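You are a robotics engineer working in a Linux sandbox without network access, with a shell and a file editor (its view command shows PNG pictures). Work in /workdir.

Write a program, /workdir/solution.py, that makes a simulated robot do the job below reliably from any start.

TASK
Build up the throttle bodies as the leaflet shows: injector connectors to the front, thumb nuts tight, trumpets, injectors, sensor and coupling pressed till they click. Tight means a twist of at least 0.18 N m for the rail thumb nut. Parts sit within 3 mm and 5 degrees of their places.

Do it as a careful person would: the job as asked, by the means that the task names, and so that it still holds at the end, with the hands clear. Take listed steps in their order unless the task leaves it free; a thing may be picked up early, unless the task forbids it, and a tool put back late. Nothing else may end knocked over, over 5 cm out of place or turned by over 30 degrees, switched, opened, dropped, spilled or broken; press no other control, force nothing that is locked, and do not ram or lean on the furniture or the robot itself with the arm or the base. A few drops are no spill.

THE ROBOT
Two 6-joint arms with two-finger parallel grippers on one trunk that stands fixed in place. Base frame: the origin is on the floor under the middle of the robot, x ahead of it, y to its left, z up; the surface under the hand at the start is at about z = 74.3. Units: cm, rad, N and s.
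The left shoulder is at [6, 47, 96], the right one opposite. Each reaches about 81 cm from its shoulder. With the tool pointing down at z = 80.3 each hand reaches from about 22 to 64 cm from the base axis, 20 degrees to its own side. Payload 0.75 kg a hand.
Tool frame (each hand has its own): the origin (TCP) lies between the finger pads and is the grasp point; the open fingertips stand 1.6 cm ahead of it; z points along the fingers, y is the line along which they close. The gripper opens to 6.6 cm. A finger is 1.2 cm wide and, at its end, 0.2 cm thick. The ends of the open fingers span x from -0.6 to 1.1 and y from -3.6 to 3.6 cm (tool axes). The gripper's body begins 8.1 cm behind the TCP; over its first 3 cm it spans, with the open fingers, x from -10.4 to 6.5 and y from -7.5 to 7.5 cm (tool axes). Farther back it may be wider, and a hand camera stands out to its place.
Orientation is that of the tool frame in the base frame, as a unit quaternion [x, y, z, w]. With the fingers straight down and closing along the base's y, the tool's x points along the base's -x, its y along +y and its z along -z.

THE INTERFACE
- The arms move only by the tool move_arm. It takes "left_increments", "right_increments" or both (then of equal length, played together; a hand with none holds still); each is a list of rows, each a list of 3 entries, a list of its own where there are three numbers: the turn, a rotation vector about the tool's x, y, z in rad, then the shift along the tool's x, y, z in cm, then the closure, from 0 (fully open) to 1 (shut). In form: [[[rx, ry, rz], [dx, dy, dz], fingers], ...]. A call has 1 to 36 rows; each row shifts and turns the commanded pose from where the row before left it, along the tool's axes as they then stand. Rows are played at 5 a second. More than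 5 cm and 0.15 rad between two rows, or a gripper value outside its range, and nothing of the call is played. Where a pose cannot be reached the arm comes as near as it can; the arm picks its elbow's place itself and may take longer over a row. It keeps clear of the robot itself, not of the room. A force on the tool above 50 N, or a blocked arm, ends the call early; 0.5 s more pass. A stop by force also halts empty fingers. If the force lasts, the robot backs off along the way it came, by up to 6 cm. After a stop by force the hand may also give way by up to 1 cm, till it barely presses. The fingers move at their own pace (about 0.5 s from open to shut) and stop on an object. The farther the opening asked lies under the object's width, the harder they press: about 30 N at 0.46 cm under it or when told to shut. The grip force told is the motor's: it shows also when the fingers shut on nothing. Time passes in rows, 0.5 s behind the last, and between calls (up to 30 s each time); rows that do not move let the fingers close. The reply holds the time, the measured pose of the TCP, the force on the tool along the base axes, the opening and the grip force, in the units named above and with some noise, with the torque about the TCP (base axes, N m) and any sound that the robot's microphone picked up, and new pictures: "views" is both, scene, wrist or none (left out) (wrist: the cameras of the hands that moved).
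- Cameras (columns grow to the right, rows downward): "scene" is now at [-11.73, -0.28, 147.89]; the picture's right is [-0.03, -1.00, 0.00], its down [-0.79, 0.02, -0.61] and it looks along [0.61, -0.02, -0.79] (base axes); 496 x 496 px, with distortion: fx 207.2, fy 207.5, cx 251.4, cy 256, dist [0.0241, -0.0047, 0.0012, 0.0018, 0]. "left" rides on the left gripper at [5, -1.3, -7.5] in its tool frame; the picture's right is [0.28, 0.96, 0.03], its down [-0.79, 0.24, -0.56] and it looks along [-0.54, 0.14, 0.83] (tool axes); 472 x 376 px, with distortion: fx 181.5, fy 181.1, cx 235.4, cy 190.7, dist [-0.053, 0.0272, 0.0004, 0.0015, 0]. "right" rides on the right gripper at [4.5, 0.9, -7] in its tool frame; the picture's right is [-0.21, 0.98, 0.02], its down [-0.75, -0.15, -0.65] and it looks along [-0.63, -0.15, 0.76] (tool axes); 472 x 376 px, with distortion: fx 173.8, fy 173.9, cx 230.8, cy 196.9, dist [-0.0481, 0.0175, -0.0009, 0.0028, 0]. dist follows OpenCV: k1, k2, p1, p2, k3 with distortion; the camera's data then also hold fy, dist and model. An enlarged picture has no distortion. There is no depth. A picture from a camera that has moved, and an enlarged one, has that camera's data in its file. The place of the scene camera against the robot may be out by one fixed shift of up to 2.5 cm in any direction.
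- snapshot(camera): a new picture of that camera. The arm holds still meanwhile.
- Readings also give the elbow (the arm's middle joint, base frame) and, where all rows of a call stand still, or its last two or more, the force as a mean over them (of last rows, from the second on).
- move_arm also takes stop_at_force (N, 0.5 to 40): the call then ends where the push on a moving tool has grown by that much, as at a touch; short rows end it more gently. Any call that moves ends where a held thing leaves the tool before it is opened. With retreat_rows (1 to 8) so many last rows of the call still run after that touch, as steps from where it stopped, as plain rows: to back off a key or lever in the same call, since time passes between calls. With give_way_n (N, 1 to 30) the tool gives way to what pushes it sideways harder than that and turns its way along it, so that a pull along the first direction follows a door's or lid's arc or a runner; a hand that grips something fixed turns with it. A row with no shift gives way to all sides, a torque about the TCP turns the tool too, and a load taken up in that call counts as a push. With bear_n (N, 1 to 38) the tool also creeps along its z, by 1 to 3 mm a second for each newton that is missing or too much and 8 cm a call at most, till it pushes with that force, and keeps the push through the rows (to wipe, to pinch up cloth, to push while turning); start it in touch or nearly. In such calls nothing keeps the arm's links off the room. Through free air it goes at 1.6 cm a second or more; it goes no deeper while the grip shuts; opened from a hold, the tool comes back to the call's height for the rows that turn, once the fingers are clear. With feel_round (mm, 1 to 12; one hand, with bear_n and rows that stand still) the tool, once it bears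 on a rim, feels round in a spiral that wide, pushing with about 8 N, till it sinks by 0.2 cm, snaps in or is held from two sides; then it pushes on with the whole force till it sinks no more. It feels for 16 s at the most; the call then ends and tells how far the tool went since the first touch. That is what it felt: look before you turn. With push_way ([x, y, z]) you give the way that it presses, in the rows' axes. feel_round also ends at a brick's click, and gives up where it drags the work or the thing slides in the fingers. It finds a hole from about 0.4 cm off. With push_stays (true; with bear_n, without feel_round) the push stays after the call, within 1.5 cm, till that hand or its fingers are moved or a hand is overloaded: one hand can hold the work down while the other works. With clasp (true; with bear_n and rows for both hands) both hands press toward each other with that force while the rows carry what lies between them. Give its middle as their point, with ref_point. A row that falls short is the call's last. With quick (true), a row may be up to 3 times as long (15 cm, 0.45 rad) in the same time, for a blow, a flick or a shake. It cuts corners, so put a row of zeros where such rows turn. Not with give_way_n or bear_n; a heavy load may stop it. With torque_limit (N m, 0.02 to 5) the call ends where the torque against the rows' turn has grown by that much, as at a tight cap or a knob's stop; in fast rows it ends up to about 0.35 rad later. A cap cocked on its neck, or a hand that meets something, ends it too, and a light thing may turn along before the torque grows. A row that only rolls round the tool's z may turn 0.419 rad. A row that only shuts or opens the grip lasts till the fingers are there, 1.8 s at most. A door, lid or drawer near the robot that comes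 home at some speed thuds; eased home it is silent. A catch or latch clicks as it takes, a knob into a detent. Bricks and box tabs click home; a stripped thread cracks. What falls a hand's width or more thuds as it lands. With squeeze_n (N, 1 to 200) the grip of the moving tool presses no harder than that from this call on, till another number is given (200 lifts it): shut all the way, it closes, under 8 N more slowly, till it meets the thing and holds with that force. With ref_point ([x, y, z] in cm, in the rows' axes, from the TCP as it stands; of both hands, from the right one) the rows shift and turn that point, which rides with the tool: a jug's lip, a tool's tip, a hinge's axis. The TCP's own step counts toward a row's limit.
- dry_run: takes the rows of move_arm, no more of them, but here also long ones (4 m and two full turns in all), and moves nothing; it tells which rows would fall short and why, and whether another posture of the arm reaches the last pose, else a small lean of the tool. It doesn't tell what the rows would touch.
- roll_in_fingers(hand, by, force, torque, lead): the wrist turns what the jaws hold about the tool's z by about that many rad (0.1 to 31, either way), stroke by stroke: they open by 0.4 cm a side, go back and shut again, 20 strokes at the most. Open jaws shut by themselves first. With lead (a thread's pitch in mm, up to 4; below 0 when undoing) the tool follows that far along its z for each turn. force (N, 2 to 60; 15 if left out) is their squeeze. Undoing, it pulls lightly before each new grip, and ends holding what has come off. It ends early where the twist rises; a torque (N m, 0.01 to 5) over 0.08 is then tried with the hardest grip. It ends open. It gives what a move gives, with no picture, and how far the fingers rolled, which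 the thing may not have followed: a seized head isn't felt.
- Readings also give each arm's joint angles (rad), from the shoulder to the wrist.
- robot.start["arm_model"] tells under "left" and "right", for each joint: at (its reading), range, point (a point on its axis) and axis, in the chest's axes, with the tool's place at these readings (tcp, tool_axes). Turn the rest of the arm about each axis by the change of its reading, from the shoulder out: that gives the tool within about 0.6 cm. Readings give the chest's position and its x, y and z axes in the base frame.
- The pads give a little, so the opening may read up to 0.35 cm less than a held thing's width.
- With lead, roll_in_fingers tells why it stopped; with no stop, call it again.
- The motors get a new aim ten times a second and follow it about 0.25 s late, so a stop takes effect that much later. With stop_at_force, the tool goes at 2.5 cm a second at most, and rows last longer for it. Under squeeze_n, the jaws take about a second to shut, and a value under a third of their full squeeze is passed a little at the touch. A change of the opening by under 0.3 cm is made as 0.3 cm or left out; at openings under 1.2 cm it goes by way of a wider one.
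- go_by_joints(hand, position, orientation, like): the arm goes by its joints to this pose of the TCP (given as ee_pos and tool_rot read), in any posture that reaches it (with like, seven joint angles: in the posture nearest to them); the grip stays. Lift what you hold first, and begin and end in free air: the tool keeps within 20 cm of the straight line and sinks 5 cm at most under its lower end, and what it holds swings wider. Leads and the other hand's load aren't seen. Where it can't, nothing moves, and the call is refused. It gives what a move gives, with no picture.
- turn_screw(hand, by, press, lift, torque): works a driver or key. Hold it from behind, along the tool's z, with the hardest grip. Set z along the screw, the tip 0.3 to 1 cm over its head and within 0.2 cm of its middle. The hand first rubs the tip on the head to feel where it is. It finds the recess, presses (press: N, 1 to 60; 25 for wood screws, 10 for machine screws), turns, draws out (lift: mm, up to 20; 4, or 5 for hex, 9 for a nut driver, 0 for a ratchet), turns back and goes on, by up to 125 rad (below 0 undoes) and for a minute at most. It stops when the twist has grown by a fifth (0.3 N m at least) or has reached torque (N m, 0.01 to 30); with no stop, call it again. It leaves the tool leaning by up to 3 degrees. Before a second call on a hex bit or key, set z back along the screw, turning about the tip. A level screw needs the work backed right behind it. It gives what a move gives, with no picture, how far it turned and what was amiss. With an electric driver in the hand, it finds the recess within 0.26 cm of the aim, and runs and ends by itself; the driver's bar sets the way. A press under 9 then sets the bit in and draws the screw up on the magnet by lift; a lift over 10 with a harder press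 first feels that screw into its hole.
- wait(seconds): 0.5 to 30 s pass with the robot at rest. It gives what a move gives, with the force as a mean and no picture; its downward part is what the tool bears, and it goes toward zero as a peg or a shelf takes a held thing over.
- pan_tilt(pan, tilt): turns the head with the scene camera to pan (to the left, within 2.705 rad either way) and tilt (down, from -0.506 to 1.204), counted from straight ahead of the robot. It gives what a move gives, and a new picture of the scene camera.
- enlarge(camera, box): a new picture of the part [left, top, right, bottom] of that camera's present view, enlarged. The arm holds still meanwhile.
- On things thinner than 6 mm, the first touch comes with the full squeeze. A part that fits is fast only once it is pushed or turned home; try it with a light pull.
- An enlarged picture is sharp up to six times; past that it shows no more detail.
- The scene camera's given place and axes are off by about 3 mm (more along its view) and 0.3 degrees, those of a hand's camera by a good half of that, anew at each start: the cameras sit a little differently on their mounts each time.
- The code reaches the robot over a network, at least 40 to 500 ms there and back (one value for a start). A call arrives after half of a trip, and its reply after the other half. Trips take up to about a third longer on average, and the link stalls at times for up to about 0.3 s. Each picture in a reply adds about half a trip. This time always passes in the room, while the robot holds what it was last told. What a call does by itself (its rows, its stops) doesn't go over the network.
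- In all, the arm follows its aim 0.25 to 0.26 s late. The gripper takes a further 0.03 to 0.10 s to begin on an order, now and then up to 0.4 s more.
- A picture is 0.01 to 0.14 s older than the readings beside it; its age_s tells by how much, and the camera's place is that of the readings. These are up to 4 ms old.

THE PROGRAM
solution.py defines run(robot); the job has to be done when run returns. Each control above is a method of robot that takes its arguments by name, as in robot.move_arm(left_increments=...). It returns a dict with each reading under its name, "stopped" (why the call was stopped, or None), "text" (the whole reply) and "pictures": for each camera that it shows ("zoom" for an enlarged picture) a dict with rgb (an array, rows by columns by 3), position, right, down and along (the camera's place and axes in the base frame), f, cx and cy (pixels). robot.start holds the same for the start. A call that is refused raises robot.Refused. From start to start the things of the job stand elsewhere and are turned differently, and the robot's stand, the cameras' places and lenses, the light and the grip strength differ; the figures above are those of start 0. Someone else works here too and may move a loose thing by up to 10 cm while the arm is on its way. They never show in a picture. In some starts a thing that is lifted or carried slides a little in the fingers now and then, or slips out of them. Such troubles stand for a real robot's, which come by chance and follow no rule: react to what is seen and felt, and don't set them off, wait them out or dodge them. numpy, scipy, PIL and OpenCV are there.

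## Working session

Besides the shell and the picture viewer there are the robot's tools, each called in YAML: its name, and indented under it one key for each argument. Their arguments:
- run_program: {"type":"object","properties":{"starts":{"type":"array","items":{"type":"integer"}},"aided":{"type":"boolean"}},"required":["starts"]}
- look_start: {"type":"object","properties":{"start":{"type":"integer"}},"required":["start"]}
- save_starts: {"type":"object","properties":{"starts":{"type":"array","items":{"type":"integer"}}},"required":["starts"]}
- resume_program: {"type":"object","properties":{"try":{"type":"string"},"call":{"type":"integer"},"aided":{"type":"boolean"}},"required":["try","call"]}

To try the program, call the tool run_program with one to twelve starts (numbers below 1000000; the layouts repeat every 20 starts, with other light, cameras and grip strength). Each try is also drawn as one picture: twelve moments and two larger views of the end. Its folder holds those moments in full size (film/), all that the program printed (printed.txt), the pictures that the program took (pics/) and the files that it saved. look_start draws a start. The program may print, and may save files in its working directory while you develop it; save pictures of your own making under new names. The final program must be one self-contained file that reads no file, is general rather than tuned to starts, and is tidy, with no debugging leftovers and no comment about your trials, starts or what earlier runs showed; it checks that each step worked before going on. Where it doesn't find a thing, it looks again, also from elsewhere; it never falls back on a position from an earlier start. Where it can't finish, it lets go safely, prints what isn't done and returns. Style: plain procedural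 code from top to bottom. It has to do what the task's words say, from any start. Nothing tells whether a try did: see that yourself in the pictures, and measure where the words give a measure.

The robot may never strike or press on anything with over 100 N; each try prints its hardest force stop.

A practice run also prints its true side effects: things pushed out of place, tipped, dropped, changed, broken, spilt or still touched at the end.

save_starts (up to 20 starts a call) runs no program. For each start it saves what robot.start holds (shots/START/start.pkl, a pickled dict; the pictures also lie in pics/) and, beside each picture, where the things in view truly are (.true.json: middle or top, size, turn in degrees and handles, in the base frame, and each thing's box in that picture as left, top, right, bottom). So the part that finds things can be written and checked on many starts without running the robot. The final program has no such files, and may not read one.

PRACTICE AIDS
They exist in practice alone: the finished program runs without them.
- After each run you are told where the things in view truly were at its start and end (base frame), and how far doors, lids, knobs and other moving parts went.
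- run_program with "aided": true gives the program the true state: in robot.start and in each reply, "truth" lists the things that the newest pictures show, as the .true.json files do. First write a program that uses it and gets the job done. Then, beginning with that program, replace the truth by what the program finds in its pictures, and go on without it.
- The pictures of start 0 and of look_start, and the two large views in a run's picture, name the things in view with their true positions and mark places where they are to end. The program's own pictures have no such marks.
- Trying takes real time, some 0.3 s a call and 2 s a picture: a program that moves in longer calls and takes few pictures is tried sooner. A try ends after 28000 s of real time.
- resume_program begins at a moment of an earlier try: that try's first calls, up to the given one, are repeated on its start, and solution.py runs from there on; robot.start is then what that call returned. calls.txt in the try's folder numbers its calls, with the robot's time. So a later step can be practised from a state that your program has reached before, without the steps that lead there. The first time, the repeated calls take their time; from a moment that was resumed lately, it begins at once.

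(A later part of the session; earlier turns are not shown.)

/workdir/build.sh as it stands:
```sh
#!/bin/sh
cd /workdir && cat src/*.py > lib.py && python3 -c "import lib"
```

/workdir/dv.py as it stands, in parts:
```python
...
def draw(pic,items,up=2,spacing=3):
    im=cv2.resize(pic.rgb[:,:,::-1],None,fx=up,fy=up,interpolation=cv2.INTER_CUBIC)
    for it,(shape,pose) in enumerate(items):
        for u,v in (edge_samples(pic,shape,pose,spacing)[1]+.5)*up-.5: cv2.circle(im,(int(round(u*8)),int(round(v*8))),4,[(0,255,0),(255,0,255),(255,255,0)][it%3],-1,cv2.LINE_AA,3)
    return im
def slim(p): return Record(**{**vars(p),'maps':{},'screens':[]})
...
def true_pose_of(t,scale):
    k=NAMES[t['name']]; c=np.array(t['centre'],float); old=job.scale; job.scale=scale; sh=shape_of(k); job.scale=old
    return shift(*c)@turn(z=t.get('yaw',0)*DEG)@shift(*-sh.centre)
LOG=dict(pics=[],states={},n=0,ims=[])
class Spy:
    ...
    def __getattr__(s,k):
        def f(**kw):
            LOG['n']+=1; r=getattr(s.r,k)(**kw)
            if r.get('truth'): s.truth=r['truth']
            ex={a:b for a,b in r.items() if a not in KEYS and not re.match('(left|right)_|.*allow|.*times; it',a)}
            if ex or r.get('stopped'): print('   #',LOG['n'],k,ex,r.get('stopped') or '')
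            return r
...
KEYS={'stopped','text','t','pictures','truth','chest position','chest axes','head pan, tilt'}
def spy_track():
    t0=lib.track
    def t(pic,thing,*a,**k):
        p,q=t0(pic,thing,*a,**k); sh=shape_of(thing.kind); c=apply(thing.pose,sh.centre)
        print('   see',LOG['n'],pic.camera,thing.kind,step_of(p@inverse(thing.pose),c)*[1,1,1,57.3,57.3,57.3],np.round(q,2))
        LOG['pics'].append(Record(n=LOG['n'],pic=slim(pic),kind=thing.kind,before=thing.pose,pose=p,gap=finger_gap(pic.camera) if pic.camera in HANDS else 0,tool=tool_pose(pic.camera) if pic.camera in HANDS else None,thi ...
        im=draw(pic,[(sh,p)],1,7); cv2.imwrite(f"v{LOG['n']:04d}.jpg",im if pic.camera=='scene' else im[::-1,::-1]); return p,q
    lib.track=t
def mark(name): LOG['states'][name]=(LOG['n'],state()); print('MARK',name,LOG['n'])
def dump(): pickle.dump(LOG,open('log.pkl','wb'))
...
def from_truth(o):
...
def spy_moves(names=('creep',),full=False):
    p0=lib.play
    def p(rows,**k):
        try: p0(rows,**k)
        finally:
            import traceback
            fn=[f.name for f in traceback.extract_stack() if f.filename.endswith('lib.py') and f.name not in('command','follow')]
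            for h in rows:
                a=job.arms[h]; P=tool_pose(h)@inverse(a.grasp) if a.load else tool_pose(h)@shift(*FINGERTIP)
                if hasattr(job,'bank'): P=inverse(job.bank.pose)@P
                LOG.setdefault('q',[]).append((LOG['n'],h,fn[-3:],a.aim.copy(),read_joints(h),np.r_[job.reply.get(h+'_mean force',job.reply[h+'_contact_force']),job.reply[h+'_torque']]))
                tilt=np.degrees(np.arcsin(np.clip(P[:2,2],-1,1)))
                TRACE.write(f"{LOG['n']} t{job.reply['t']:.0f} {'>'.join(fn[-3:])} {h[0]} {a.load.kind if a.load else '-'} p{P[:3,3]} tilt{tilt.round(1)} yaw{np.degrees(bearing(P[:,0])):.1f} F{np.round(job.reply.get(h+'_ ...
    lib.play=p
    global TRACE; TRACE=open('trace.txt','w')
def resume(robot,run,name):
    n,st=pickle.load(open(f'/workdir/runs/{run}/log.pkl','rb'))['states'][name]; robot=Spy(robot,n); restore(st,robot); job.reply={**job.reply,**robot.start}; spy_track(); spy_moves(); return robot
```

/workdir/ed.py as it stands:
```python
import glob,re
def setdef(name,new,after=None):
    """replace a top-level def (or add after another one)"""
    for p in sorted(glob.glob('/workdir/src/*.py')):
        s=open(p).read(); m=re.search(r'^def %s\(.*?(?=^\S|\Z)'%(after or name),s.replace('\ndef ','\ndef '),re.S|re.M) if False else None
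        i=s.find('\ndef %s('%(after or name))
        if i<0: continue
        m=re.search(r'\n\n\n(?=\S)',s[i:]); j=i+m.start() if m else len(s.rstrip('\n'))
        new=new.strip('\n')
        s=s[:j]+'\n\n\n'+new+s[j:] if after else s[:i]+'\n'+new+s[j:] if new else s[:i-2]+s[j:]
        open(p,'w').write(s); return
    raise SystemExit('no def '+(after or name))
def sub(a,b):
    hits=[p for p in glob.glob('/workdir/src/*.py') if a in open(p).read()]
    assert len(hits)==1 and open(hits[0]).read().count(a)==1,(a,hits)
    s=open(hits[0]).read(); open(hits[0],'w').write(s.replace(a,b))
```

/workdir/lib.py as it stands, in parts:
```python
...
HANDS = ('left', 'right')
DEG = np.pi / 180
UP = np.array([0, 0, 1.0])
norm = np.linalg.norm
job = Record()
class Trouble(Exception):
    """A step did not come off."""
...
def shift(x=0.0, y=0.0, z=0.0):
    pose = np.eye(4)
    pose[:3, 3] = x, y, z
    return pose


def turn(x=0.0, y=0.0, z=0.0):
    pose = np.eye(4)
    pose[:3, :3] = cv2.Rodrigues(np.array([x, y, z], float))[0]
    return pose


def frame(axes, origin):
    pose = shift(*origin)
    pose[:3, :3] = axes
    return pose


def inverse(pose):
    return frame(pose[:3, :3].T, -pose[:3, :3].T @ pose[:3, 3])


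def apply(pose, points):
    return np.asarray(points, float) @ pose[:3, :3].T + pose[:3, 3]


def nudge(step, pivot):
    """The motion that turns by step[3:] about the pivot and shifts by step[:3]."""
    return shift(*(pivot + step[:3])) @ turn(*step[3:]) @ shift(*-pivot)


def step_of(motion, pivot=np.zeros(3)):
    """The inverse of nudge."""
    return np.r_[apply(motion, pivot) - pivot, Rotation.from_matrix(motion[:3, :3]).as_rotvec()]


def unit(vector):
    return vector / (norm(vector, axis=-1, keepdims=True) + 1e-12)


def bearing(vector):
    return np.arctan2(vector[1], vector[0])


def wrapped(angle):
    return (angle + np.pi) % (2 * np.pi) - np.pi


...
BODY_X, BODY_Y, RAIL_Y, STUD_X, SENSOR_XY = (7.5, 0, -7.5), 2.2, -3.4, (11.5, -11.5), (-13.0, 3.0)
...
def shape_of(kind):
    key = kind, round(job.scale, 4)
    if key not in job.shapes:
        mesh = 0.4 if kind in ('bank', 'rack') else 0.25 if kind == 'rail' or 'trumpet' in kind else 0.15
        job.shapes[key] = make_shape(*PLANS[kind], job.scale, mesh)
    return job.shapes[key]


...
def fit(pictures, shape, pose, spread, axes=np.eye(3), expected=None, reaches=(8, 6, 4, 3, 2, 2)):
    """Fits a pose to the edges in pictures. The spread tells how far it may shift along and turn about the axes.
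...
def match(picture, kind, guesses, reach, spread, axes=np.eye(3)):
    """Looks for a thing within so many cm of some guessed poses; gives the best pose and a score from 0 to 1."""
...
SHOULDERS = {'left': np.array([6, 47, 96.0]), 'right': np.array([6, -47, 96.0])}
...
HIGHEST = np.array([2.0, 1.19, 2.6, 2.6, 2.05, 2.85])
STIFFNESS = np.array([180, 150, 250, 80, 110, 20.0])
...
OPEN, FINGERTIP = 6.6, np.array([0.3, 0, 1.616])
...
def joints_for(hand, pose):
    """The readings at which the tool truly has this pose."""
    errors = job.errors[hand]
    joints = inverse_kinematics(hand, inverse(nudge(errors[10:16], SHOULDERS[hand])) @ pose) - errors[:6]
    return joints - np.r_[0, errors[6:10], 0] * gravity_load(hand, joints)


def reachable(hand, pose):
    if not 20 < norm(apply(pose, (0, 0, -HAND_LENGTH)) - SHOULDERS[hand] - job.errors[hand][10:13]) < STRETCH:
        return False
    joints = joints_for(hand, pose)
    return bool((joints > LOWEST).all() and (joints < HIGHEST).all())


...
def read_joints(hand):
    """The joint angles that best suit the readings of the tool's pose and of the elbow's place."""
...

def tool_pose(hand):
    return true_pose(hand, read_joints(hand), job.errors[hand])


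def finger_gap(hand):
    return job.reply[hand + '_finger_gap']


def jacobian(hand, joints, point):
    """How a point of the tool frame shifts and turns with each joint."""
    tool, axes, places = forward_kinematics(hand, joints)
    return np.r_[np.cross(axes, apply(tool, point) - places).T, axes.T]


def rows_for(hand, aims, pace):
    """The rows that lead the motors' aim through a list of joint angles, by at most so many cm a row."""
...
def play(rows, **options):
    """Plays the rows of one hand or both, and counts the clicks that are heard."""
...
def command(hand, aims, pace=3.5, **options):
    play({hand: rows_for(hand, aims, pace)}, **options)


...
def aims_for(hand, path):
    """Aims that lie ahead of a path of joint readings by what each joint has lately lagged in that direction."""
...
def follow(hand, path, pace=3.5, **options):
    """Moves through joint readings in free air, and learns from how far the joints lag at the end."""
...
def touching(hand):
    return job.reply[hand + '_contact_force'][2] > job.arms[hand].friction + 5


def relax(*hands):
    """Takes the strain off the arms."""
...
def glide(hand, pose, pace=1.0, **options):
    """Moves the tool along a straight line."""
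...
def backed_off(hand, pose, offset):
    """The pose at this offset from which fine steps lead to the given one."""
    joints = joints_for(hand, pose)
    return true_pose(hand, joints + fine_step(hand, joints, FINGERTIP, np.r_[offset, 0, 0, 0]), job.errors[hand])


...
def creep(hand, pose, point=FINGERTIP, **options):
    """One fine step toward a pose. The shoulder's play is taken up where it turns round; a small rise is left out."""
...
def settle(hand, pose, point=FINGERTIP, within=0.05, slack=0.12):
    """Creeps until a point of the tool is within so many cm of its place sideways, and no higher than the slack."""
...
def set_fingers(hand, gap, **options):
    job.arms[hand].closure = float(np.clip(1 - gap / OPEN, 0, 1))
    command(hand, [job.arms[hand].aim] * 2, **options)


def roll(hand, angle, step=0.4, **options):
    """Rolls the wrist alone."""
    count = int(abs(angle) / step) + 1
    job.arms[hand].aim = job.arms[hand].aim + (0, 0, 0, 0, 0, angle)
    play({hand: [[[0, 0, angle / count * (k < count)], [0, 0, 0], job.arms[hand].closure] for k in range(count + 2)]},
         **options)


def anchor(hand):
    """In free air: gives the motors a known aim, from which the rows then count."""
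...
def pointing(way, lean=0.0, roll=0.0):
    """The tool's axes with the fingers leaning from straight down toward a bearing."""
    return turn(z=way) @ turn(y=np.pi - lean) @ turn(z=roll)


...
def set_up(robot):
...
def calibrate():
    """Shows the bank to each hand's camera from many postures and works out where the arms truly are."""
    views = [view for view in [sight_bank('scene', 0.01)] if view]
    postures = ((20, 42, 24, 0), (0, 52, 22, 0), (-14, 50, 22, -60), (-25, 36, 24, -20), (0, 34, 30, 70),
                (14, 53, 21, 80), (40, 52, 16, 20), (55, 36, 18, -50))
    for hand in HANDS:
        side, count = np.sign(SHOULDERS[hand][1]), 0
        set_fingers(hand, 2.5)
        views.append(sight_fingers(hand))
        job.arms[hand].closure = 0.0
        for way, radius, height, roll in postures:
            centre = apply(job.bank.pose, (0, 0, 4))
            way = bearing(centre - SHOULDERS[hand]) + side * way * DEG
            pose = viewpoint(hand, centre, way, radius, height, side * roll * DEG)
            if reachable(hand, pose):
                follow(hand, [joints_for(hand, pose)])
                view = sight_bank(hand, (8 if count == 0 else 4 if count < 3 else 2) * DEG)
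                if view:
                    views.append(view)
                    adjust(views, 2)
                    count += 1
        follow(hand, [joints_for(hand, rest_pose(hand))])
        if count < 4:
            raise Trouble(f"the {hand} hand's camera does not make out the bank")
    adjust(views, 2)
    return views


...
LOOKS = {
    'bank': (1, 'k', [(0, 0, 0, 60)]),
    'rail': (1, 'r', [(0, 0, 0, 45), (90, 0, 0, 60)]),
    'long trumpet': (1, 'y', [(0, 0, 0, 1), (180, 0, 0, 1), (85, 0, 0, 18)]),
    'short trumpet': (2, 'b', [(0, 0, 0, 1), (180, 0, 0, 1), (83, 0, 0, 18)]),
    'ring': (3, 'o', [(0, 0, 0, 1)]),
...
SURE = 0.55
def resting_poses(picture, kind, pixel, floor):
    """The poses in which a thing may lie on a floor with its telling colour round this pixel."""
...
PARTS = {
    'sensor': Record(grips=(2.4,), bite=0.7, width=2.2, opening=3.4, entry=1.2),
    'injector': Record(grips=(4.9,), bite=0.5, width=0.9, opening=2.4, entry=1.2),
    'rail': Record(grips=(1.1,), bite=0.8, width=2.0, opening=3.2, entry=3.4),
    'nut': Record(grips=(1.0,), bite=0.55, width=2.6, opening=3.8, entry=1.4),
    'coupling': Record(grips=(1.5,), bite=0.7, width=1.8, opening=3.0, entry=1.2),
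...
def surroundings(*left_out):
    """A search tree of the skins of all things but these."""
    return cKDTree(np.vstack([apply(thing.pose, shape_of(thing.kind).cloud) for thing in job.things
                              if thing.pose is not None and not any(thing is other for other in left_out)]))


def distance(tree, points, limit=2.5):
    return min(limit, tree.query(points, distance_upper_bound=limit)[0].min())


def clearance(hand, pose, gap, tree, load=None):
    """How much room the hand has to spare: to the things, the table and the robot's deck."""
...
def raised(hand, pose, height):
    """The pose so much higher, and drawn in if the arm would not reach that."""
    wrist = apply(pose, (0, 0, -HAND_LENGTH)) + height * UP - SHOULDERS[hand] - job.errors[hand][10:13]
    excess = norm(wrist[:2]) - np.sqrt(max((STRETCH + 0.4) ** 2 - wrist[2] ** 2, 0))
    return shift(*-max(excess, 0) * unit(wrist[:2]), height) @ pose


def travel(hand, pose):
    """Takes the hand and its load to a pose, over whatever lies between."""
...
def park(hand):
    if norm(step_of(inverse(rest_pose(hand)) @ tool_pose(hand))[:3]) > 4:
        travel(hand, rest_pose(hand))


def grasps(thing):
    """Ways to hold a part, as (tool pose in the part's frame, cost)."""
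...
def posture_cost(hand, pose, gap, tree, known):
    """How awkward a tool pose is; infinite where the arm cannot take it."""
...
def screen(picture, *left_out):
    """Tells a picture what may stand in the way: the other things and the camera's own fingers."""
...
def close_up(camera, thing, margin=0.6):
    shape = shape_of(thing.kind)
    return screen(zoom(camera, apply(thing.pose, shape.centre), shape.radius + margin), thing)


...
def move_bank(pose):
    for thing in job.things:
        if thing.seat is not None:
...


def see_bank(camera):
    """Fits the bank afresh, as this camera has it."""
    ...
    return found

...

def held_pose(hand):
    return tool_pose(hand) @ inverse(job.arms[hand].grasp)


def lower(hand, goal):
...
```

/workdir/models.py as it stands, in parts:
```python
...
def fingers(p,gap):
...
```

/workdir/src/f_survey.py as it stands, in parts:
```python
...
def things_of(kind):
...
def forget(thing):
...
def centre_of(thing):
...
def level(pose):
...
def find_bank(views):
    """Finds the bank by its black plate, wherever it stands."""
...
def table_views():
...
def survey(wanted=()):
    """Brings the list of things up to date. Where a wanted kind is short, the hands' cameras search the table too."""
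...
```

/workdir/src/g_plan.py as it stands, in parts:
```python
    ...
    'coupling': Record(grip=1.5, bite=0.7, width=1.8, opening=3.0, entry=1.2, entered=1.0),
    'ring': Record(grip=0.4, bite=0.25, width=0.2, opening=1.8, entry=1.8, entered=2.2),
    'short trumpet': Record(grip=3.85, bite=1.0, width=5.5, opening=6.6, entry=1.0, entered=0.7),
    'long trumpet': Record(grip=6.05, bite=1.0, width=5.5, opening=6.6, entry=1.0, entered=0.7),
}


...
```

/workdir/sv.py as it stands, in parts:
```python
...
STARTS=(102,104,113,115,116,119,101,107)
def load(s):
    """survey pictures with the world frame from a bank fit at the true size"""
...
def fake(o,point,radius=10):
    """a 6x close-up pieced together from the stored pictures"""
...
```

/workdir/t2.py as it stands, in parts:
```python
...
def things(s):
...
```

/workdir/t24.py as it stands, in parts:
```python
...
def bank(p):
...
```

```bash
cd /workdir && cat > e1.py <<'E'
from ed import *
sub("opening=1.8, entry=1.8, entered=2.2)","opening=1.8, entry=0, entered=2.2)")
setdef('plan','''
def plan(part, goals):
    """The cheapest hand and grasp that take a part to one of these (pose, cost) goals; the cost may be infinite."""
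    tree, known, opening = surroundings(part), {}, PARTS[part.kind].opening
    best = Record(part=part, cost=np.inf)
    options = [(posture_cost(hand, part.pose @ grasp, opening, tree, known), hand, grasp)
               for hand, grasp in product(HANDS, grasps(part))]
    for (cost, hand, grasp), (goal, extra) in product(sorted(options, key=lambda option: option[0]), goals):
        if cost + extra + 0.3 < best.cost:
            total = cost + extra + posture_cost(hand, goal @ grasp, opening - 0.4, tree, known)
            if total < best.cost:
                best = Record(part=part, hand=hand, grasp=grasp, cost=total)
    return best


def best_goal(hand, goals):
    """The goal that a hand's load is most easily taken to, or None."""
    arm, tree = job.arms[hand], surroundings(job.arms[hand].load)
    costs = [extra + posture_cost(hand, shift(z=0.3) @ goal @ arm.grasp, finger_gap(hand), tree, {})
             for goal, extra in goals]
    return goals[np.argmin(costs)][0] if min(costs, default=np.inf) < np.inf else None


def seat_goals(kind, seat):
    """The poses in which a part may be set on its seat. An injector that faces wrongly has to be set again."""
    spins = {'rail': (0, 180)}.get(kind, range(0, 360, 30))
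    seat = job.bank.pose @ seat @ shift(z=RING_DROP * job.scale * (kind == 'ring'))
    return [(seat @ turn(z=spin * DEG), 6 * (kind == 'injector' and spin != 0)) for spin in spins]


def free_goals(part, swept):
    """Free places on the table near a part, in which it is a step nearer to upright if it can stand."""
    upright = part.pose[2, 2] > -0.5 and LOOKS[part.kind][2][0][2] == 0
    rest = next((pose for pose in resting_poses(part.kind, job.table) if (pose[2, 2] > 0.9) == upright), np.eye(4))
    tree, lane, goals = cKDTree(surroundings(part).data[::3, :2]), cKDTree(swept), []
    for x, y, spin in product(range(27, 60, 4), range(-58, 59, 4), range(0, 360, 30)):
        pose = shift(x, y) @ turn(z=spin * DEG) @ rest
        outline = apply(pose, shape_of(part.kind).cloud[::60])[:, :2]
        reach = np.hypot(x - 6, 47 - abs(y))
        if 28 < reach < 54 and distance(tree, outline, 4) > 3.5 and distance(lane, outline, 6) > 5:
            goals.append((pose, norm(centre_of(part)[:2] - (x, y)) / 30 + ((reach - 41) / 20) ** 2))
    return sorted(goals, key=lambda goal: goal[1])[:72]
''')
setdef(None,'''
def held_pose(hand):
    return tool_pose(hand) @ inverse(job.arms[hand].grasp)
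''',after='tool_pose')
E
python3 e1.py
cat > src/h_handle.py <<'E'


# ---------------------------------------------------------------- handling

def see_load(hand):
    """Fits the held part afresh, since it may have slid in the fingers."""
    arm, tool = job.arms[hand], tool_pose(hand)
    part, part.pose = arm.load, held_pose(hand)
    spread = [0.3, 0.2, 0.3, 0.2, 0.2, 0.03] if part.kind == 'ring' else [0.25, 0.1, 0.25, 0.015, 0.1, 0.05]
    pose, score = match(close_up(hand, part), part.kind, [part.pose], 0.7, spread, tool[:3, :3])
    if score < SURE - 0.07:
        raise Trouble(f'the {part.kind} is not in the fingers as it should be')
    part.pose, arm.grasp = pose, inverse(pose) @ tool


def see_rail(hand):
    """The hand's camera looks along the held rail, so the head's tells where it is lengthwise against the bank."""
    arm, tool = job.arms[hand], tool_pose(hand)
    across = close_up('scene', job.bank)
    seen, _ = match(across, 'bank', [level(job.bank.pose)], 1.0, [0.5, 0.5, 0.1, 0.002, 0.002, 0.05])
    across.pose = job.bank.pose @ inverse(seen) @ across.pose
    pose, _, _ = fit([screen(across, arm.load), close_up(hand, arm.load)], shape_of('rail'), arm.load.pose,
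                     [1, 0.1, 0.2, 0.015, 0.06, 0.03], tool[:3, :3], reaches=(14, 12, 10, 8, 6, 4, 3, 2, 2))
    arm.load.pose, arm.grasp = pose, inverse(pose) @ tool


def see_loose(hand, part):
    """Fits a loose part afresh from close by, and makes sure that it lies on the face that it was thought to."""
    was = part.pose[2, 2]
    others = [shift(*centre_of(part)[:2]) @ pose for pose in resting_poses(part.kind, job.table)
              if abs(pose[2, 2] - was) > 0.5]
    part.pose, score = match(close_up(hand, part, 1.2), part.kind, [part.pose] + others, 1.5,
                             [0.8, 0.8, 0.3, 0.01, 0.01, 0.15])
    if score < SURE:
        forget(part)
        raise Trouble(f'the {part.kind} is not where it was')
    if abs(part.pose[2, 2] - was) > 0.5:
        raise Trouble(f'the {part.kind} lies on another face')


def pick(part, hand, grasp):
    """Takes a part: looks at it from above, grips it, lifts it and checks that it came along."""
    arm, data = job.arms[hand], PARTS[part.kind]
    arm.closure = 1 - max(data.opening, 4.5) / OPEN
    back = unit(UP - (part.pose @ grasp)[:3, 2])
    travel(hand, backed_off(hand, part.pose @ grasp, 5 * back))
    see_loose(hand, part)
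    arm.closure = 1 - data.opening / OPEN
    settle(hand, shift(*3 * back) @ part.pose @ grasp, within=0.3, slack=0.6)
    settle(hand, shift(*(data.bite + 0.7) * back) @ part.pose @ grasp, within=0.2, slack=0.3)
    settle(hand, part.pose @ grasp, within=0.15)
    if touching(hand):
        relax(hand)
    set_fingers(hand, data.width if part.kind == 'ring' else 0)
    if abs(finger_gap(hand) + 0.15 - data.width * job.scale) > 0.5:
        raise Trouble(f'the fingers missed the {part.kind}')
    arm.load, arm.grasp, part.seat = part, inverse(part.pose) @ tool_pose(hand), None
    creep(hand, shift(z=max(2.5, data.entry + 1)) @ tool_pose(hand))
    see_load(hand)


def lower(hand, goal, grasp):
    """Lowers a frame that rides with the tool toward a pose until it bears on something; gives its height there."""
    heights = [np.inf, np.inf]
    while True:
        heights.append((tool_pose(hand) @ inverse(grasp) - goal)[2, 3])
        if heights[-3] - heights[-1] < 0.12 or heights[-1] < -0.6 or touching(hand):
            return heights[-1]
        creep(hand, shift(z=heights[-1] - 0.35) @ goal @ grasp, inverse(grasp)[:3, 3])


def press(hand, point, most=42):
    """Pushes straight down, harder and harder, until something clicks or the fingers slide."""
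    rest, height = job.arms[hand].aim, tool_pose(hand)[2, 3]
    push = -jacobian(hand, read_joints(hand), point)[2] / 100 / STIFFNESS
    for force in range(3, most + 1, 3):
        if job.fastened or norm(job.reply[hand + '_contact_force']) > 44 or tool_pose(hand)[2, 3] < height - 1.5:
            break
        command(hand, [rest + force * push] * 3)
    command(hand, [rest] * 2)


def draw_off(hand, gap):
    """Takes the strain off the arm, opens the fingers and draws them away."""
    relax(hand)
    job.arms[hand].load = None
    set_fingers(hand, gap)
    creep(hand, shift(*3.5 * unit(UP - tool_pose(hand)[:3, 2])) @ tool_pose(hand))


def put_down(hand, goals):
    """Sets the load down on the table."""
    arm, goal = job.arms[hand], best_goal(hand, goals)
    if goal is None:
        goal = shift(z=job.table - apply(arm.load.pose, shape_of(arm.load.kind).cloud)[:, 2].min()) @ arm.load.pose
    travel(hand, backed_off(hand, goal @ arm.grasp, 2.5 * UP))
    settle(hand, shift(z=1) @ goal @ arm.grasp, within=0.3, slack=0.3)
    lower(hand, goal, arm.grasp)
    arm.load.pose = goal
    draw_off(hand, PARTS[arm.load.kind].opening)


def insert(hand, seat):
    """Sets the load into or onto a seat on the bank and lets go; sensor and coupling are pressed home at once."""
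    arm, part = job.arms[hand], job.arms[hand].load
    data = PARTS[part.kind]
    entry = data.entry * job.scale
    for attempt in range(5):
        above = backed_off(hand, job.bank.pose @ seat @ arm.grasp, (entry + 2) * UP)
        (glide if attempt else travel)(hand, above)
        part.pose = held_pose(hand)
        see_bank(hand)
        see_load(hand)
        if part.kind == 'rail':
            see_rail(hand)
        goal, foot = job.bank.pose @ seat, inverse(arm.grasp)[:3, 3]
        change = step_of(backed_off(hand, goal @ arm.grasp, (entry + 2) * UP) @ inverse(above))
        if norm(change[3:5]) > (1.5 + attempt) * DEG:
            continue
        settle(hand, shift(z=entry + 0.5) @ goal @ arm.grasp, foot, within=0.07, slack=0.2)
        entered = lower(hand, goal, arm.grasp) < data.entered * job.scale
        if entered and part.kind in ('sensor', 'coupling'):
            press(hand, foot)
            entered = job.fastened or (held_pose(hand) - goal)[2, 3] < 0.7
        if entered or job.fastened:
            part.pose = held_pose(hand)
            part.seat = seat if job.fastened else inverse(job.bank.pose) @ part.pose
            return draw_off(hand, data.opening)
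        creep(hand, shift(z=entry + 1.2) @ goal @ arm.grasp)
    raise Trouble(f'the {part.kind} does not go onto its seat')


E
cat > src/i_fit.py <<'E'
# ---------------------------------------------------------------- work on mounted parts

# Per part: the height above its foot at which the fingertips work on it, and their opening on the way there.
HOLDS = {'sensor': (3.55, 2.6), 'injector': (4.35, 2.4), 'rail': (4, 3), 'nut': (0.45, 3.8), 'coupling': (2.55, 2.4),
         'ring': (2.6, 2.4), 'short trumpet': (4.0, 4.2), 'long trumpet': (6.2, 4.2)}


def inspect(part, seat):
    """Holds the handier hand over a mounted part and sees how it sits; gives that hand and how it is to point."""
    (height, gap), spot, tree = HOLDS[part.kind], (job.bank.pose @ seat)[:3, 3], surroundings(part)
    tips = shift(*spot + height * job.scale * UP)
    options = [(hand, pointing(bearing(spot - SHOULDERS[hand]), lean * DEG, spin * DEG) @ shift(*-FINGERTIP))
               for hand, lean, spin in product(HANDS, range(0, 41, 8), (0, -40, 40, -80, 80))]
    costs = [posture_cost(hand, tips @ axes, gap, tree, {}) + 20 * (1 + axes[2, 2]) + norm(spot - SHOULDERS[hand]) / 99
             for hand, axes in options]
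    if min(costs) == np.inf:
        raise Trouble(f'no hand reaches the {part.kind}')
    hand, axes = options[np.argmin(costs)]
    park(HANDS[hand == 'left'])
    job.arms[hand].closure = 1 - 5.5 / OPEN
    travel(hand, backed_off(hand, tips @ axes, 4.5 * UP))
    see_bank(hand)
    loose = 5 if part.kind == 'ring' else 1
    guesses = [part.pose] + [frame(part.pose[:3, :3], apply(job.bank.pose @ seat, rise * UP)) for rise in (0, 1.5)]
    pose, score = match(close_up(hand, part, 1.2), part.kind, guesses, 0.6,
                        [0.07 * loose, 0.07 * loose, 0.7, 0.04 * loose, 0.04 * loose, 0.15])
    if score > SURE - 0.07:
        part.pose, part.seat = pose, inverse(job.bank.pose) @ pose
    elif not job.fastened:
        forget(part)
        raise Trouble(f'the {part.kind} is not on its seat')
    return hand, axes


def push_home(hand, axes, part, seat):
    """Presses a part home by its stem, or a trumpet by its bell. An injector is first turned to face the front."""
    arm, (height, gap), bell = job.arms[hand], HOLDS[part.kind], 'trumpet' in part.kind
    tips = shift(*apply(part.pose, height * job.scale * UP))
    arm.closure = 1 - gap * job.scale / OPEN
    settle(hand, shift(z=0.5 if bell else 1.5) @ tips @ axes, within=0.1, slack=0.3)
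    if bell:
        lower(hand, shift(z=-1) @ tips, axes)
    else:
        settle(hand, tips @ axes, within=0.1)
        set_fingers(hand, 0)
    if part.kind == 'injector':
        arm.load, arm.grasp = part, inverse(part.pose) @ tool_pose(hand)
        for _ in range(4):
            see_load(hand)
            error = bearing((inverse(job.bank.pose @ seat) @ part.pose)[:, 0])
            if abs(error) < 1.2 * DEG:
                break
            roll(hand, error)
    press(hand, FINGERTIP)
    draw_off(hand, gap - bell)


def ease_ring(hand, axes, ring, seat):
    """Frees a ring that hangs on its neck: spreads it from within, then pushes it down on both sides."""
    neck = shift(*apply(job.bank.pose @ seat, 1.7 * job.scale * UP))
    offset = centre_of(ring) - neck[:3, 3] + 2 * ring.pose[:3, 2]
    axes = turn(z=wrapped(2 * (bearing(offset) - bearing(axes[:, 1]))) / 2) @ axes
    job.arms[hand].closure = 1 - 1.3 / OPEN
    glide(hand, backed_off(hand, neck @ axes, 3 * UP))
    settle(hand, shift(z=1) @ neck @ axes, within=0.1, slack=0.3)
    settle(hand, shift(z=0.15) @ neck @ axes, within=0.1)
    set_fingers(hand, 3.9 * job.scale)
    set_fingers(hand, 3.0)
    creep(hand, shift(z=1.5) @ neck @ axes)
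    set_fingers(hand, 4.5 * job.scale)
    settle(hand, shift(z=1) @ neck @ axes, within=0.08, slack=0.3)
    lower(hand, shift(z=-0.6) @ neck, axes)
    draw_off(hand, 5.5)


def tighten(hand, seat):
    """Runs a nut down its stud stroke by stroke, and tells whether the twist has risen to well over 0.18 N m."""
    spot = apply(job.bank.pose @ seat, HOLDS['nut'][0] * UP)
    pose = shift(*spot) @ pointing(bearing(spot - SHOULDERS[hand]), 0, -2.5) @ shift(z=-FINGERTIP[2])
    if not reachable(hand, pose):
        raise Trouble('no hand reaches the nut from straight above')
    job.arms[hand].closure = 1 - HOLDS['nut'][1] / OPEN
    follow(hand, [joints_for(hand, backed_off(hand, pose, 3.5 * UP))])
    settle(hand, shift(z=2.2) @ pose, np.zeros(3), within=0.15, slack=0.3)
    settle(hand, pose, np.zeros(3), within=0.1)
    running, gain = [], 0.0
    for _ in range(14):
        set_fingers(hand, 0)
        try:
            roll(hand, 2.2 - read_joints(hand)[5], step=0.25, torque_limit=0.12)
            running.append(twist(hand))
        except Trouble:
            if 'torque' not in str(job.reply['stopped']):
                raise
            for _ in range(20):
                gain = max(gain, twist(hand) - np.median(running[:5] or [0.07]))
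                if gain > 0.28 or read_joints(hand)[5] > HIGHEST[5] - 0.1:
                    break
                roll(hand, 0.05)
            roll(hand, -0.04)
        set_fingers(hand, HOLDS['nut'][1])
        if gain > 0.28:
            break
        roll(hand, -2.5 - read_joints(hand)[5])
    glide(hand, shift(z=4) @ tool_pose(hand))
    anchor(hand)
    return gain > 0.2


# ---------------------------------------------------------------- drawing the bank within reach

WORK_SPOT = (35, 0)


def bank_path(delay):
    """Poses from the bank's place to the work spot; with a delay it comes forward before it goes aside and turns."""
    step = step_of(shift(*WORK_SPOT, job.table) @ turn(z=-np.pi / 2) @ inverse(job.bank.pose), job.bank.pose[:3, 3])
    count = int((norm(step[:3]) + 12 * abs(step[5])) * (1 + delay / 2) / 0.8) + 2
    return [nudge(step * np.r_[share, [share ** (1 + delay)] * 5], job.bank.pose[:3, 3]) @ job.bank.pose
            for share in np.linspace(0, 1, count)]


def swept_by(path):
    """The points of the table that the bank's plate passes over."""
    plate = np.array(list(product(np.linspace(-15, 15, 31), np.linspace(-6, 6, 13), [0]))) * job.scale
    return np.vstack([apply(pose, plate)[:, :2] for pose in path])


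def post_grips(hand, path, *left_out):
    """The tool poses in which a hand holds its post of the bank all along a path, closing along the pull; or None."""
    post = np.array([-np.sign(SHOULDERS[hand][1]) * STUD_X[0], RAIL_Y, 5.4]) * job.scale
    tree, best = surroundings(*left_out), (np.inf, None)
    first, pull = bearing(apply(path[0], post) - SHOULDERS[hand]), unit(apply(path[-1], post) - apply(path[0], post))
    for offset, lean in product(range(-90, 91, 10), range(0, 57, 8)):
        axes = pointing(first + offset * DEG, lean * DEG)
        poses = [shift(*apply(pose, post)) @ axes @ shift(x=-0.2) for pose in path]
        cost = posture_cost(hand, poses[0], 3.4, tree, {}) + 4 - 4 * (axes[:3, 1] @ pull) ** 2 - 3 * axes[2, 2]
        if cost < best[0] and all(reachable(hand, pose) for pose in poses):
            best = cost, poses
    return best[1]


def slide_bank(delay):
    """Slides the bank over the table by its two posts."""
    grasps_of = {hand: inverse(job.bank.pose) @ post_grips(hand, bank_path(delay))[0] for hand in HANDS}
    for hand, grasp in grasps_of.items():
        job.arms[hand].closure = 1 - 3.4 / OPEN
        travel(hand, backed_off(hand, job.bank.pose @ grasp, 4 * UP))
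        see_bank(hand)
        settle(hand, job.bank.pose @ grasp, within=0.12, slack=0.4)
        set_fingers(hand, 0)
        if abs(finger_gap(hand) - 1.3) > 0.4:
            raise Trouble("the fingers missed the bank's post")
    move_bank(level(job.bank.pose))
    path, rows = bank_path(delay), {}
    for hand in HANDS:
        tool = tool_pose(hand)
        poses = [frame(tool[:3, :3], (pose @ inverse(path[0]) @ tool)[:3, 3]) for pose in path[1:]]
        rows[hand] = rows_for(hand, aims_for(hand, [joints_for(hand, pose) for pose in poses]), 4)
    play(rows)
    relax(*HANDS)
    left, right = (tool_pose(hand)[:2, 3] for hand in HANDS)
    move_bank(shift(*(left + right) / 2, job.table) @ turn(z=bearing(right - left)) @ shift(y=-RAIL_Y * job.scale))
    for hand in HANDS:
        set_fingers(hand, 3.8)
        glide(hand, shift(z=7) @ tool_pose(hand))


def slide_plan():
    """A way to slide the bank past the rack: its delay, the points swept and the parts that lie in the way."""
    loose = [thing for thing in job.things if thing.seat is None and thing.kind in PARTS]
    for delay in (0, 1, 3):
        path = bank_path(delay)
        lane, end = cKDTree(swept_by(path[3:])), cKDTree(swept_by(path[-1:]))
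        grips = {hand: post_grips(hand, path) or post_grips(hand, path, *loose) for hand in HANDS}
        blockers = []
        for thing in loose + things_of('rack'):
            cloud = apply(thing.pose, shape_of(thing.kind).cloud[::10])
            tree = cKDTree(cloud)
            room = min((clearance(hand, pose, 3.8, tree) for hand in HANDS for pose in (grips[hand] or [])[::3]), default=9)
            if room < 0.5 or distance(lane, cloud[:, :2]) < 1.2 or distance(end, cloud[:, :2], 4) < 3.5:
                blockers.append(thing)
        if all(grips.values()) and all(thing.kind != 'rack' for thing in blockers):
            return delay, swept_by(path), blockers
    raise Trouble('the bank cannot be drawn nearer')


E
cat > src/j_run.py <<'E'
# ---------------------------------------------------------------- the job

STEPS = ([('sensor', (*SENSOR_XY, 2.4))] + [('injector', (x, RAIL_Y, 2.4)) for x in BODY_X]
         + [('rail', (0, RAIL_Y, 6.8))] + [('nut', (x, RAIL_Y, 8.8)) for x in STUD_X[::-1]]
         + [('coupling', (0, RAIL_Y, 8.8))] + [('ring', (x, BODY_Y, 6.3)) for x in BODY_X[::-1]]
         + [(size + ' trumpet', (x, BODY_Y, 7.0)) for size, x in zip(('short', 'long', 'short'), BODY_X[::-1])])


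def holder():
    return next((hand for hand in HANDS if job.arms[hand].load), None)


def bring_bank():
    """One round of drawing the bank to where both hands reach all its seats; tells whether it stands there."""
    survey(PARTS)
    if len(bank_path(0)) < 6:
        return True
    delay, swept, blockers = slide_plan()
    if blockers and not holder():
        best = next((best for best in (plan(part, free_goals(part, swept)) for part in blockers) if best.cost < np.inf),
                    None)
        if best:
            pick(best.part, best.hand, best.grasp)
    if holder():
        put_down(holder(), free_goals(job.arms[holder()].load, swept))
    else:
        slide_bank(delay)
    return False


def bring_part(parts, seat):
    """Brings the handiest of some parts to a seat, or to a better place on the table if no grasp serves for both."""
    kind, swept = parts[0].kind, swept_by([job.bank.pose])
    if not holder():
        best = min((plan(part, seat_goals(kind, seat)) for part in parts), key=lambda option: option.cost)
        if best.cost == np.inf:
            best = min((plan(part, free_goals(part, swept)) for part in parts), key=lambda option: option.cost)
        if best.cost == np.inf:
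            raise Trouble(f'no hand gets hold of the {kind}')
        park(HANDS[best.hand == 'left'])
        pick(best.part, best.hand, best.grasp)
    hand = holder()
    goal = best_goal(hand, seat_goals(kind, seat)) if job.arms[hand].load.kind == kind else None
    if goal is None:
        put_down(hand, free_goals(job.arms[hand].load, swept))
    else:
        insert(hand, inverse(job.bank.pose) @ goal)


def mount(kind, seat):
    """One round of work on a seat; tells whether its part is home."""
    part = next((part for part in things_of(kind) if part.seat is not None and norm((part.seat - seat)[:2, 3]) < 3), None)
    if part is None:
        survey([kind])
        parts = [part for part in things_of(kind) if part.seat is None]
        if not parts:
            raise Trouble(f'no {kind} is to be found')
        bring_part(parts, seat)
        return False
    if job.fastened and kind != 'injector':
        return True
    hand, axes = inspect(part, seat)
    height, tilt = (part.seat - seat)[2, 3], np.arccos(min(part.seat[2, 2], 1))
    spin = abs(bearing(part.seat[:, 0])) if kind == 'injector' else 0
    if kind == 'ring':
        if height < 0.45 and tilt < 5 * DEG:
            return True
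        ease_ring(hand, axes, part, seat)
    elif not job.fastened and (height > PARTS[kind].entered + 0.2 or tilt > 12 * DEG or spin > 25 * DEG):
        bring_part([part], seat)
    elif kind == 'nut':
        return tighten(hand, seat)
    elif kind == 'rail' or job.fastened and spin < 3 * DEG:
        return True
    else:
        push_home(hand, axes, part, seat)
    return False


def recover(hand):
    """After a mishap: lets go of whatever is not safely held, and takes the hand up into free air."""
    arm = job.arms[hand]
    if tool_pose(hand)[2, 3] > job.table + 24 and arm.load is None:
        return anchor(hand)
    relax(hand)
    if arm.load and arm.load.seat is None:
        try:
            see_load(hand)
        except Trouble:
            if finger_gap(hand) > 0.5:
                put_down(hand, free_goals(arm.load, swept_by([job.bank.pose])))
            else:
                forget(arm.load)
            arm.load = None
    else:
        arm.load = None
        set_fingers(hand, finger_gap(hand) + 1.5)
    glide(hand, raised(hand, tool_pose(hand), np.clip(job.table + 18 - tool_pose(hand)[2, 3], 1, 8)))
    anchor(hand)


def persist(step, *arguments):
    """Repeats a round of work until it is done, recovering from mishaps; tells whether it got done."""
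    for _ in range(14):
        try:
            if step(*arguments):
                return True
        except (Trouble, job.robot.Refused) as trouble:
            print(f'Trying again: {trouble}')
            for hand, _ in product(HANDS, range(1)):
                try:
                    recover(hand)
                except (Trouble, job.robot.Refused) as trouble:
                    print(f'While recovering: {trouble}')
    return False


def prepare(robot):
    set_up(robot)
    job.bank = Record(kind='bank', pose=find_bank(table_views()), seat=np.eye(4))
    job.things.append(job.bank)
    calibrate()


def build(kind, place):
    seat, job.fastened = shift(*np.array(place) * job.scale), False
    if not persist(mount, kind, seat):
        return False
    for part in things_of(kind):
        if part.seat is not None and norm((part.seat - seat)[:2, 3]) < 3:
            part.seat = seat
    return True
E
python3 - <<'E'
from ed import *
setdef(None,'''
def twist(hand):
    return job.reply[hand + '_torque'][2]
''',after='finger_gap')
sub("""    return views
""","")
import re
s=open('/workdir/dv.py').read()
i=s.index('def spy_track'); j=s.index('def mark')
s=s[:i]+'''def callers(n=3):
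    import traceback
    return [f.name for f in traceback.extract_stack() if f.filename.endswith('lib.py') and f.name not in('command','follow','persist','build','<genexpr>','<listcomp>','<lambda>')][-n:]
def note(*a):
    TRACE.write(f"{LOG['n']} "+' '.join(map(str,a))+'\\n'); TRACE.flush()
def spy_track():
    t0=lib.match
    def t(pic,kind,guesses,*a,**k):
        p,q=t0(pic,kind,guesses,*a,**k); sh=shape_of(kind); c=apply(guesses[0],sh.centre); who=(callers(1) or ['-'])[0]
        if who=='still_there' and q>SURE or who=='identify' and q<SURE-.05: return p,q
        if who=='identify': note('SEE',who,kind,apply(p,sh.centre).round(1),'up',p[2,2].round(1),'q',np.round(q,2)); return p,q
        note('SEE',who,pic.camera[0],kind,step_of(p@inverse(guesses[0]),c)*[1,1,1,57.3,57.3,57.3],'q',np.round(q,2))
        if who=='inspect': P=inverse(job.bank.pose)@p; note('SITS',kind,P[:3,3],np.degrees(P[:2,2]).round(1),np.degrees(bearing(P[:,0])).round(1))
        rec=Record(n=LOG['n'],pic=slim(pic),kind=kind,guesses=guesses,pose=p,gap=finger_gap(pic.camera) if pic.camera in HANDS else 0,tool=tool_pose(pic.camera) if pic.camera in HANDS else None,things=[(x.kind,x.pose) for x in job.things if any(x.pose is b for a_,b in pic.screens)],args=(a,k),scale=job.scale,greys=job.greys,who=who,q=q)
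        pickle.dump(rec,open(f"m{LOG['n']:04d}.pkl",'wb'))
        im=draw(pic,[(sh,p)],1,7); cv2.imwrite(f"v{LOG['n']:04d}.jpg",im if pic.camera=='scene' else im[::-1,::-1]); return p,q
    lib.match=t
'''+s[j:]
s=s.replace("print('MARK',name,LOG['n'])","note('MARK',name); dump()")
s=s.replace("print('   #',LOG['n'],k,ex,r.get('stopped') or '')","note('EVENT',k,ex,r.get('stopped') or '')")
s=s.replace("fn=[f.name for f in traceback.extract_stack() if f.filename.endswith('lib.py') and f.name not in('command','follow')]","fn=callers()")
s=s.replace("if hasattr(job,'bank'):","if job.bank:").replace("    global TRACE; TRACE=open('trace.txt','w')\n","    global TRACE; TRACE=open('trace.txt','w'); lib.print=lambda *a:(note('PRINT',*a),print(LOG['n'],str(a[0])[:90]))\n")
s=s.replace("g{job.reply[h+'_gripper_force']} ","g{job.reply[h+'_gripper_force']} T{job.reply[h+'_torque'][2]} ")
s+='''def whole(robot,first=-2,last=99):
    t0=time.time()
    if first<-1:
        spy_track(); spy_moves(); robot=Spy(robot); lib.prepare(robot); mark('-2')
    if first<0:
        if not lib.persist(lib.bring_bank): print('BANK FAILED')
        mark('-1')
    for k,(kind,place) in enumerate(STEPS):
        if first<=k<=last:
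            ok=lib.build(kind,place); mark(str(k))
            if not ok: print('FAILED',k,kind); break
    for h in HANDS: lib.park(h)
    print('done',LOG['n'],'real',round(time.time()-t0),'cpu',round(time.process_time()))
'''
open('/workdir/dv.py','w').write(s)
E
./build.sh; cat > solution.py <<'E'
import sys; sys.path.insert(0,'/workdir')
from dv import *
def run(robot): whole(robot)
E
python3 -m pyflakes lib.py 2>&1 | head
```

```text
python3.13: No module named pyflakes
```

```bash
cd /workdir && python3 - <<'E'
from ed import *
sub("""entry=1.0, entered=0.7),
}
""","""entry=1.0, entered=0.7),
}
RING_DROP = 2.1
""")
E
./build.sh; cat > t34.py <<'E'
from sv import *
import sys
lib.park=lambda h:None
for s in STARTS[int(sys.argv[1])::2]:
    o,T,q=load(s); job.greys={'scene':np.median(job.lenses['scene']['rgb'][200:300,120:380],(0,1))}; n=[0]
    def z(c,p,r): n[0]+=1; return fake(o,np.array(p,float),r*.6)
    lib.zoom=z; lib.table_views=lambda:[o['tiles'][k] for k in (1,0,2)]
    t0=time.time(); P=lib.find_bank(lib.table_views()); e=step_of(P@inverse(job.bank.pose),P[:3,3]); lib.survey()
    d=[min(norm(centre_of(t)-centre_of(x)) for x in things_of(t.kind) or [job.bank]) for t in T]
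    print(s,e[[0,1,2,5]],len(job.things),'maxd',np.max(d).round(1),[t.kind for t in job.things if t.pose[2,2]<.9],'zooms',n[0],round(time.time()-t0),'rack',(things_of('rack')[0].pose[:2,3]-np.mean([t.pose[:2,3] for t in T if t.kind=='injector'],0)))
E
python3 t34.py 0 2>&1 | cut -c1-200 | tail -8 & python3 t34.py 1 2>&1 | cut -c1-200 | tail -8; wait
cat > t35.py <<'E'
from sv import *
import sys
o,T,q=load(102)
for s in range(int(sys.argv[1]),20,2):
    by=t2.things(s); b=by['throttle body bank'][0]; job.scale=b['size'][0]/30; job.bank=Record(kind='bank',pose=true_pose_of(b,job.scale),seat=np.eye(4)); job.table=job.bank.pose[2,3]
    from_truth(dict(bank=b,truth=[t for L in by.values() for t in L])); t0=time.time(); out=''
    L=lambda p,P:f"{p.hand[0]}{np.degrees(np.arccos(-(P@p.grasp)[2,2])):.0f}" if p.cost<99 else 'XXX'
    try:
        for _ in range(7):
            delay,swept,bl=slide_plan()
            if not bl: break
            ps=[plan(p,free_goals(p,swept)) for p in bl]; p=next((p for p in ps if p.cost<99),None)
            if not p: out+=' STUCK'+bl[0].kind; break
            out+=f" {p.part.kind[:3]}{L(p,p.part.pose)}"; a=job.arms[p.hand]; a.load=p.part; a.grasp=p.grasp; job.reply[p.hand+'_finger_gap']=PARTS[p.part.kind].width
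            g=best_goal(p.hand,free_goals(p.part,swept)); out+=f"/{norm(g[:2,3]-p.part.pose[:2,3]):.0f}"; p.part.pose=g; a.load=None
        out+=f" d{delay} "+','.join(f"{np.degrees(np.arccos(-post_grips(h,bank_path(delay))[0][2,2])):.0f}" for h in HANDS)+' |'
    except Trouble as e: out+=' NOSLIDE'
    move_bank(bank_path(0)[-1])
    for kind,place in STEPS:
        seat=shift(*np.array(place)*job.scale); ps=[plan(p,seat_goals(kind,seat)) for p in things_of(kind) if p.seat is None]
        if not ps: continue
        p=min(ps,key=lambda p:p.cost); out+=f" {kind[:2]}.{L(p,p.part.pose)}"+(f"({p.cost:.0f})" if 3.5<p.cost<99 else ''); p.part.seat=seat; move_bank(job.bank.pose)
    print(s,out,round(time.time()-t0),flush=True)
E
(timeout 500 python3 t35.py 0 > tmp/o0.txt 2>&1 & timeout 500 python3 t35.py 1 > tmp/o1.txt 2>&1; wait); cat tmp/o0.txt tmp/o1.txt | cut -c1-220 | tail -22
```

```text
Traceback (most recent call last):
  File "/workdir/t34.py", line 5, in <module>
    o,T,q=load(s); job.greys={'scene':np.median(job.lenses['scene']['rgb'][200:300,120:380],(0,1))}; n=[0]
          ~~~~^^^
  File "/workdir/sv.py", line 11, in load
    P,q=track(pic,job.bank,4,[3,3,3,.005,.005,.02]); P,q,_=fit([pic],shape_of('bank'),P,[3,3,3,.005,.005,.02])
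        ^^^^^
NameError: name 'track' is not defined
Traceback (most recent call last):
  File "/workdir/t34.py", line 5, in <module>
    o,T,q=load(s); job.greys={'scene':np.median(job.lenses['scene']['rgb'][200:300,120:380],(0,1))}; n=[0]
          ~~~~^^^
  File "/workdir/sv.py", line 11, in load
    P,q=track(pic,job.bank,4,[3,3,3,.005,.005,.02]); P,q,_=fit([pic],shape_of('bank'),P,[3,3,3,.005,.005,.02])
        ^^^^^
NameError: name 'track' is not defined
Traceback (most recent call last):
  File "/workdir/t35.py", line 3, in <module>
    o,T,q=load(102)
          ~~~~^^^^^
  File "/workdir/sv.py", line 11, in load
    P,q=track(pic,job.bank,4,[3,3,3,.005,.005,.02]); P,q,_=fit([pic],shape_of('bank'),P,[3,3,3,.005,.005,.02])
        ^^^^^
NameError: name 'track' is not defined
Traceback (most recent call last):
  File "/workdir/t35.py", line 3, in <module>
    o,T,q=load(102)
          ~~~~^^^^^
  File "/workdir/sv.py", line 11, in load
    P,q=track(pic,job.bank,4,[3,3,3,.005,.005,.02]); P,q,_=fit([pic],shape_of('bank'),P,[3,3,3,.005,.005,.02])
        ^^^^^
NameError: name 'track' is not defined
```

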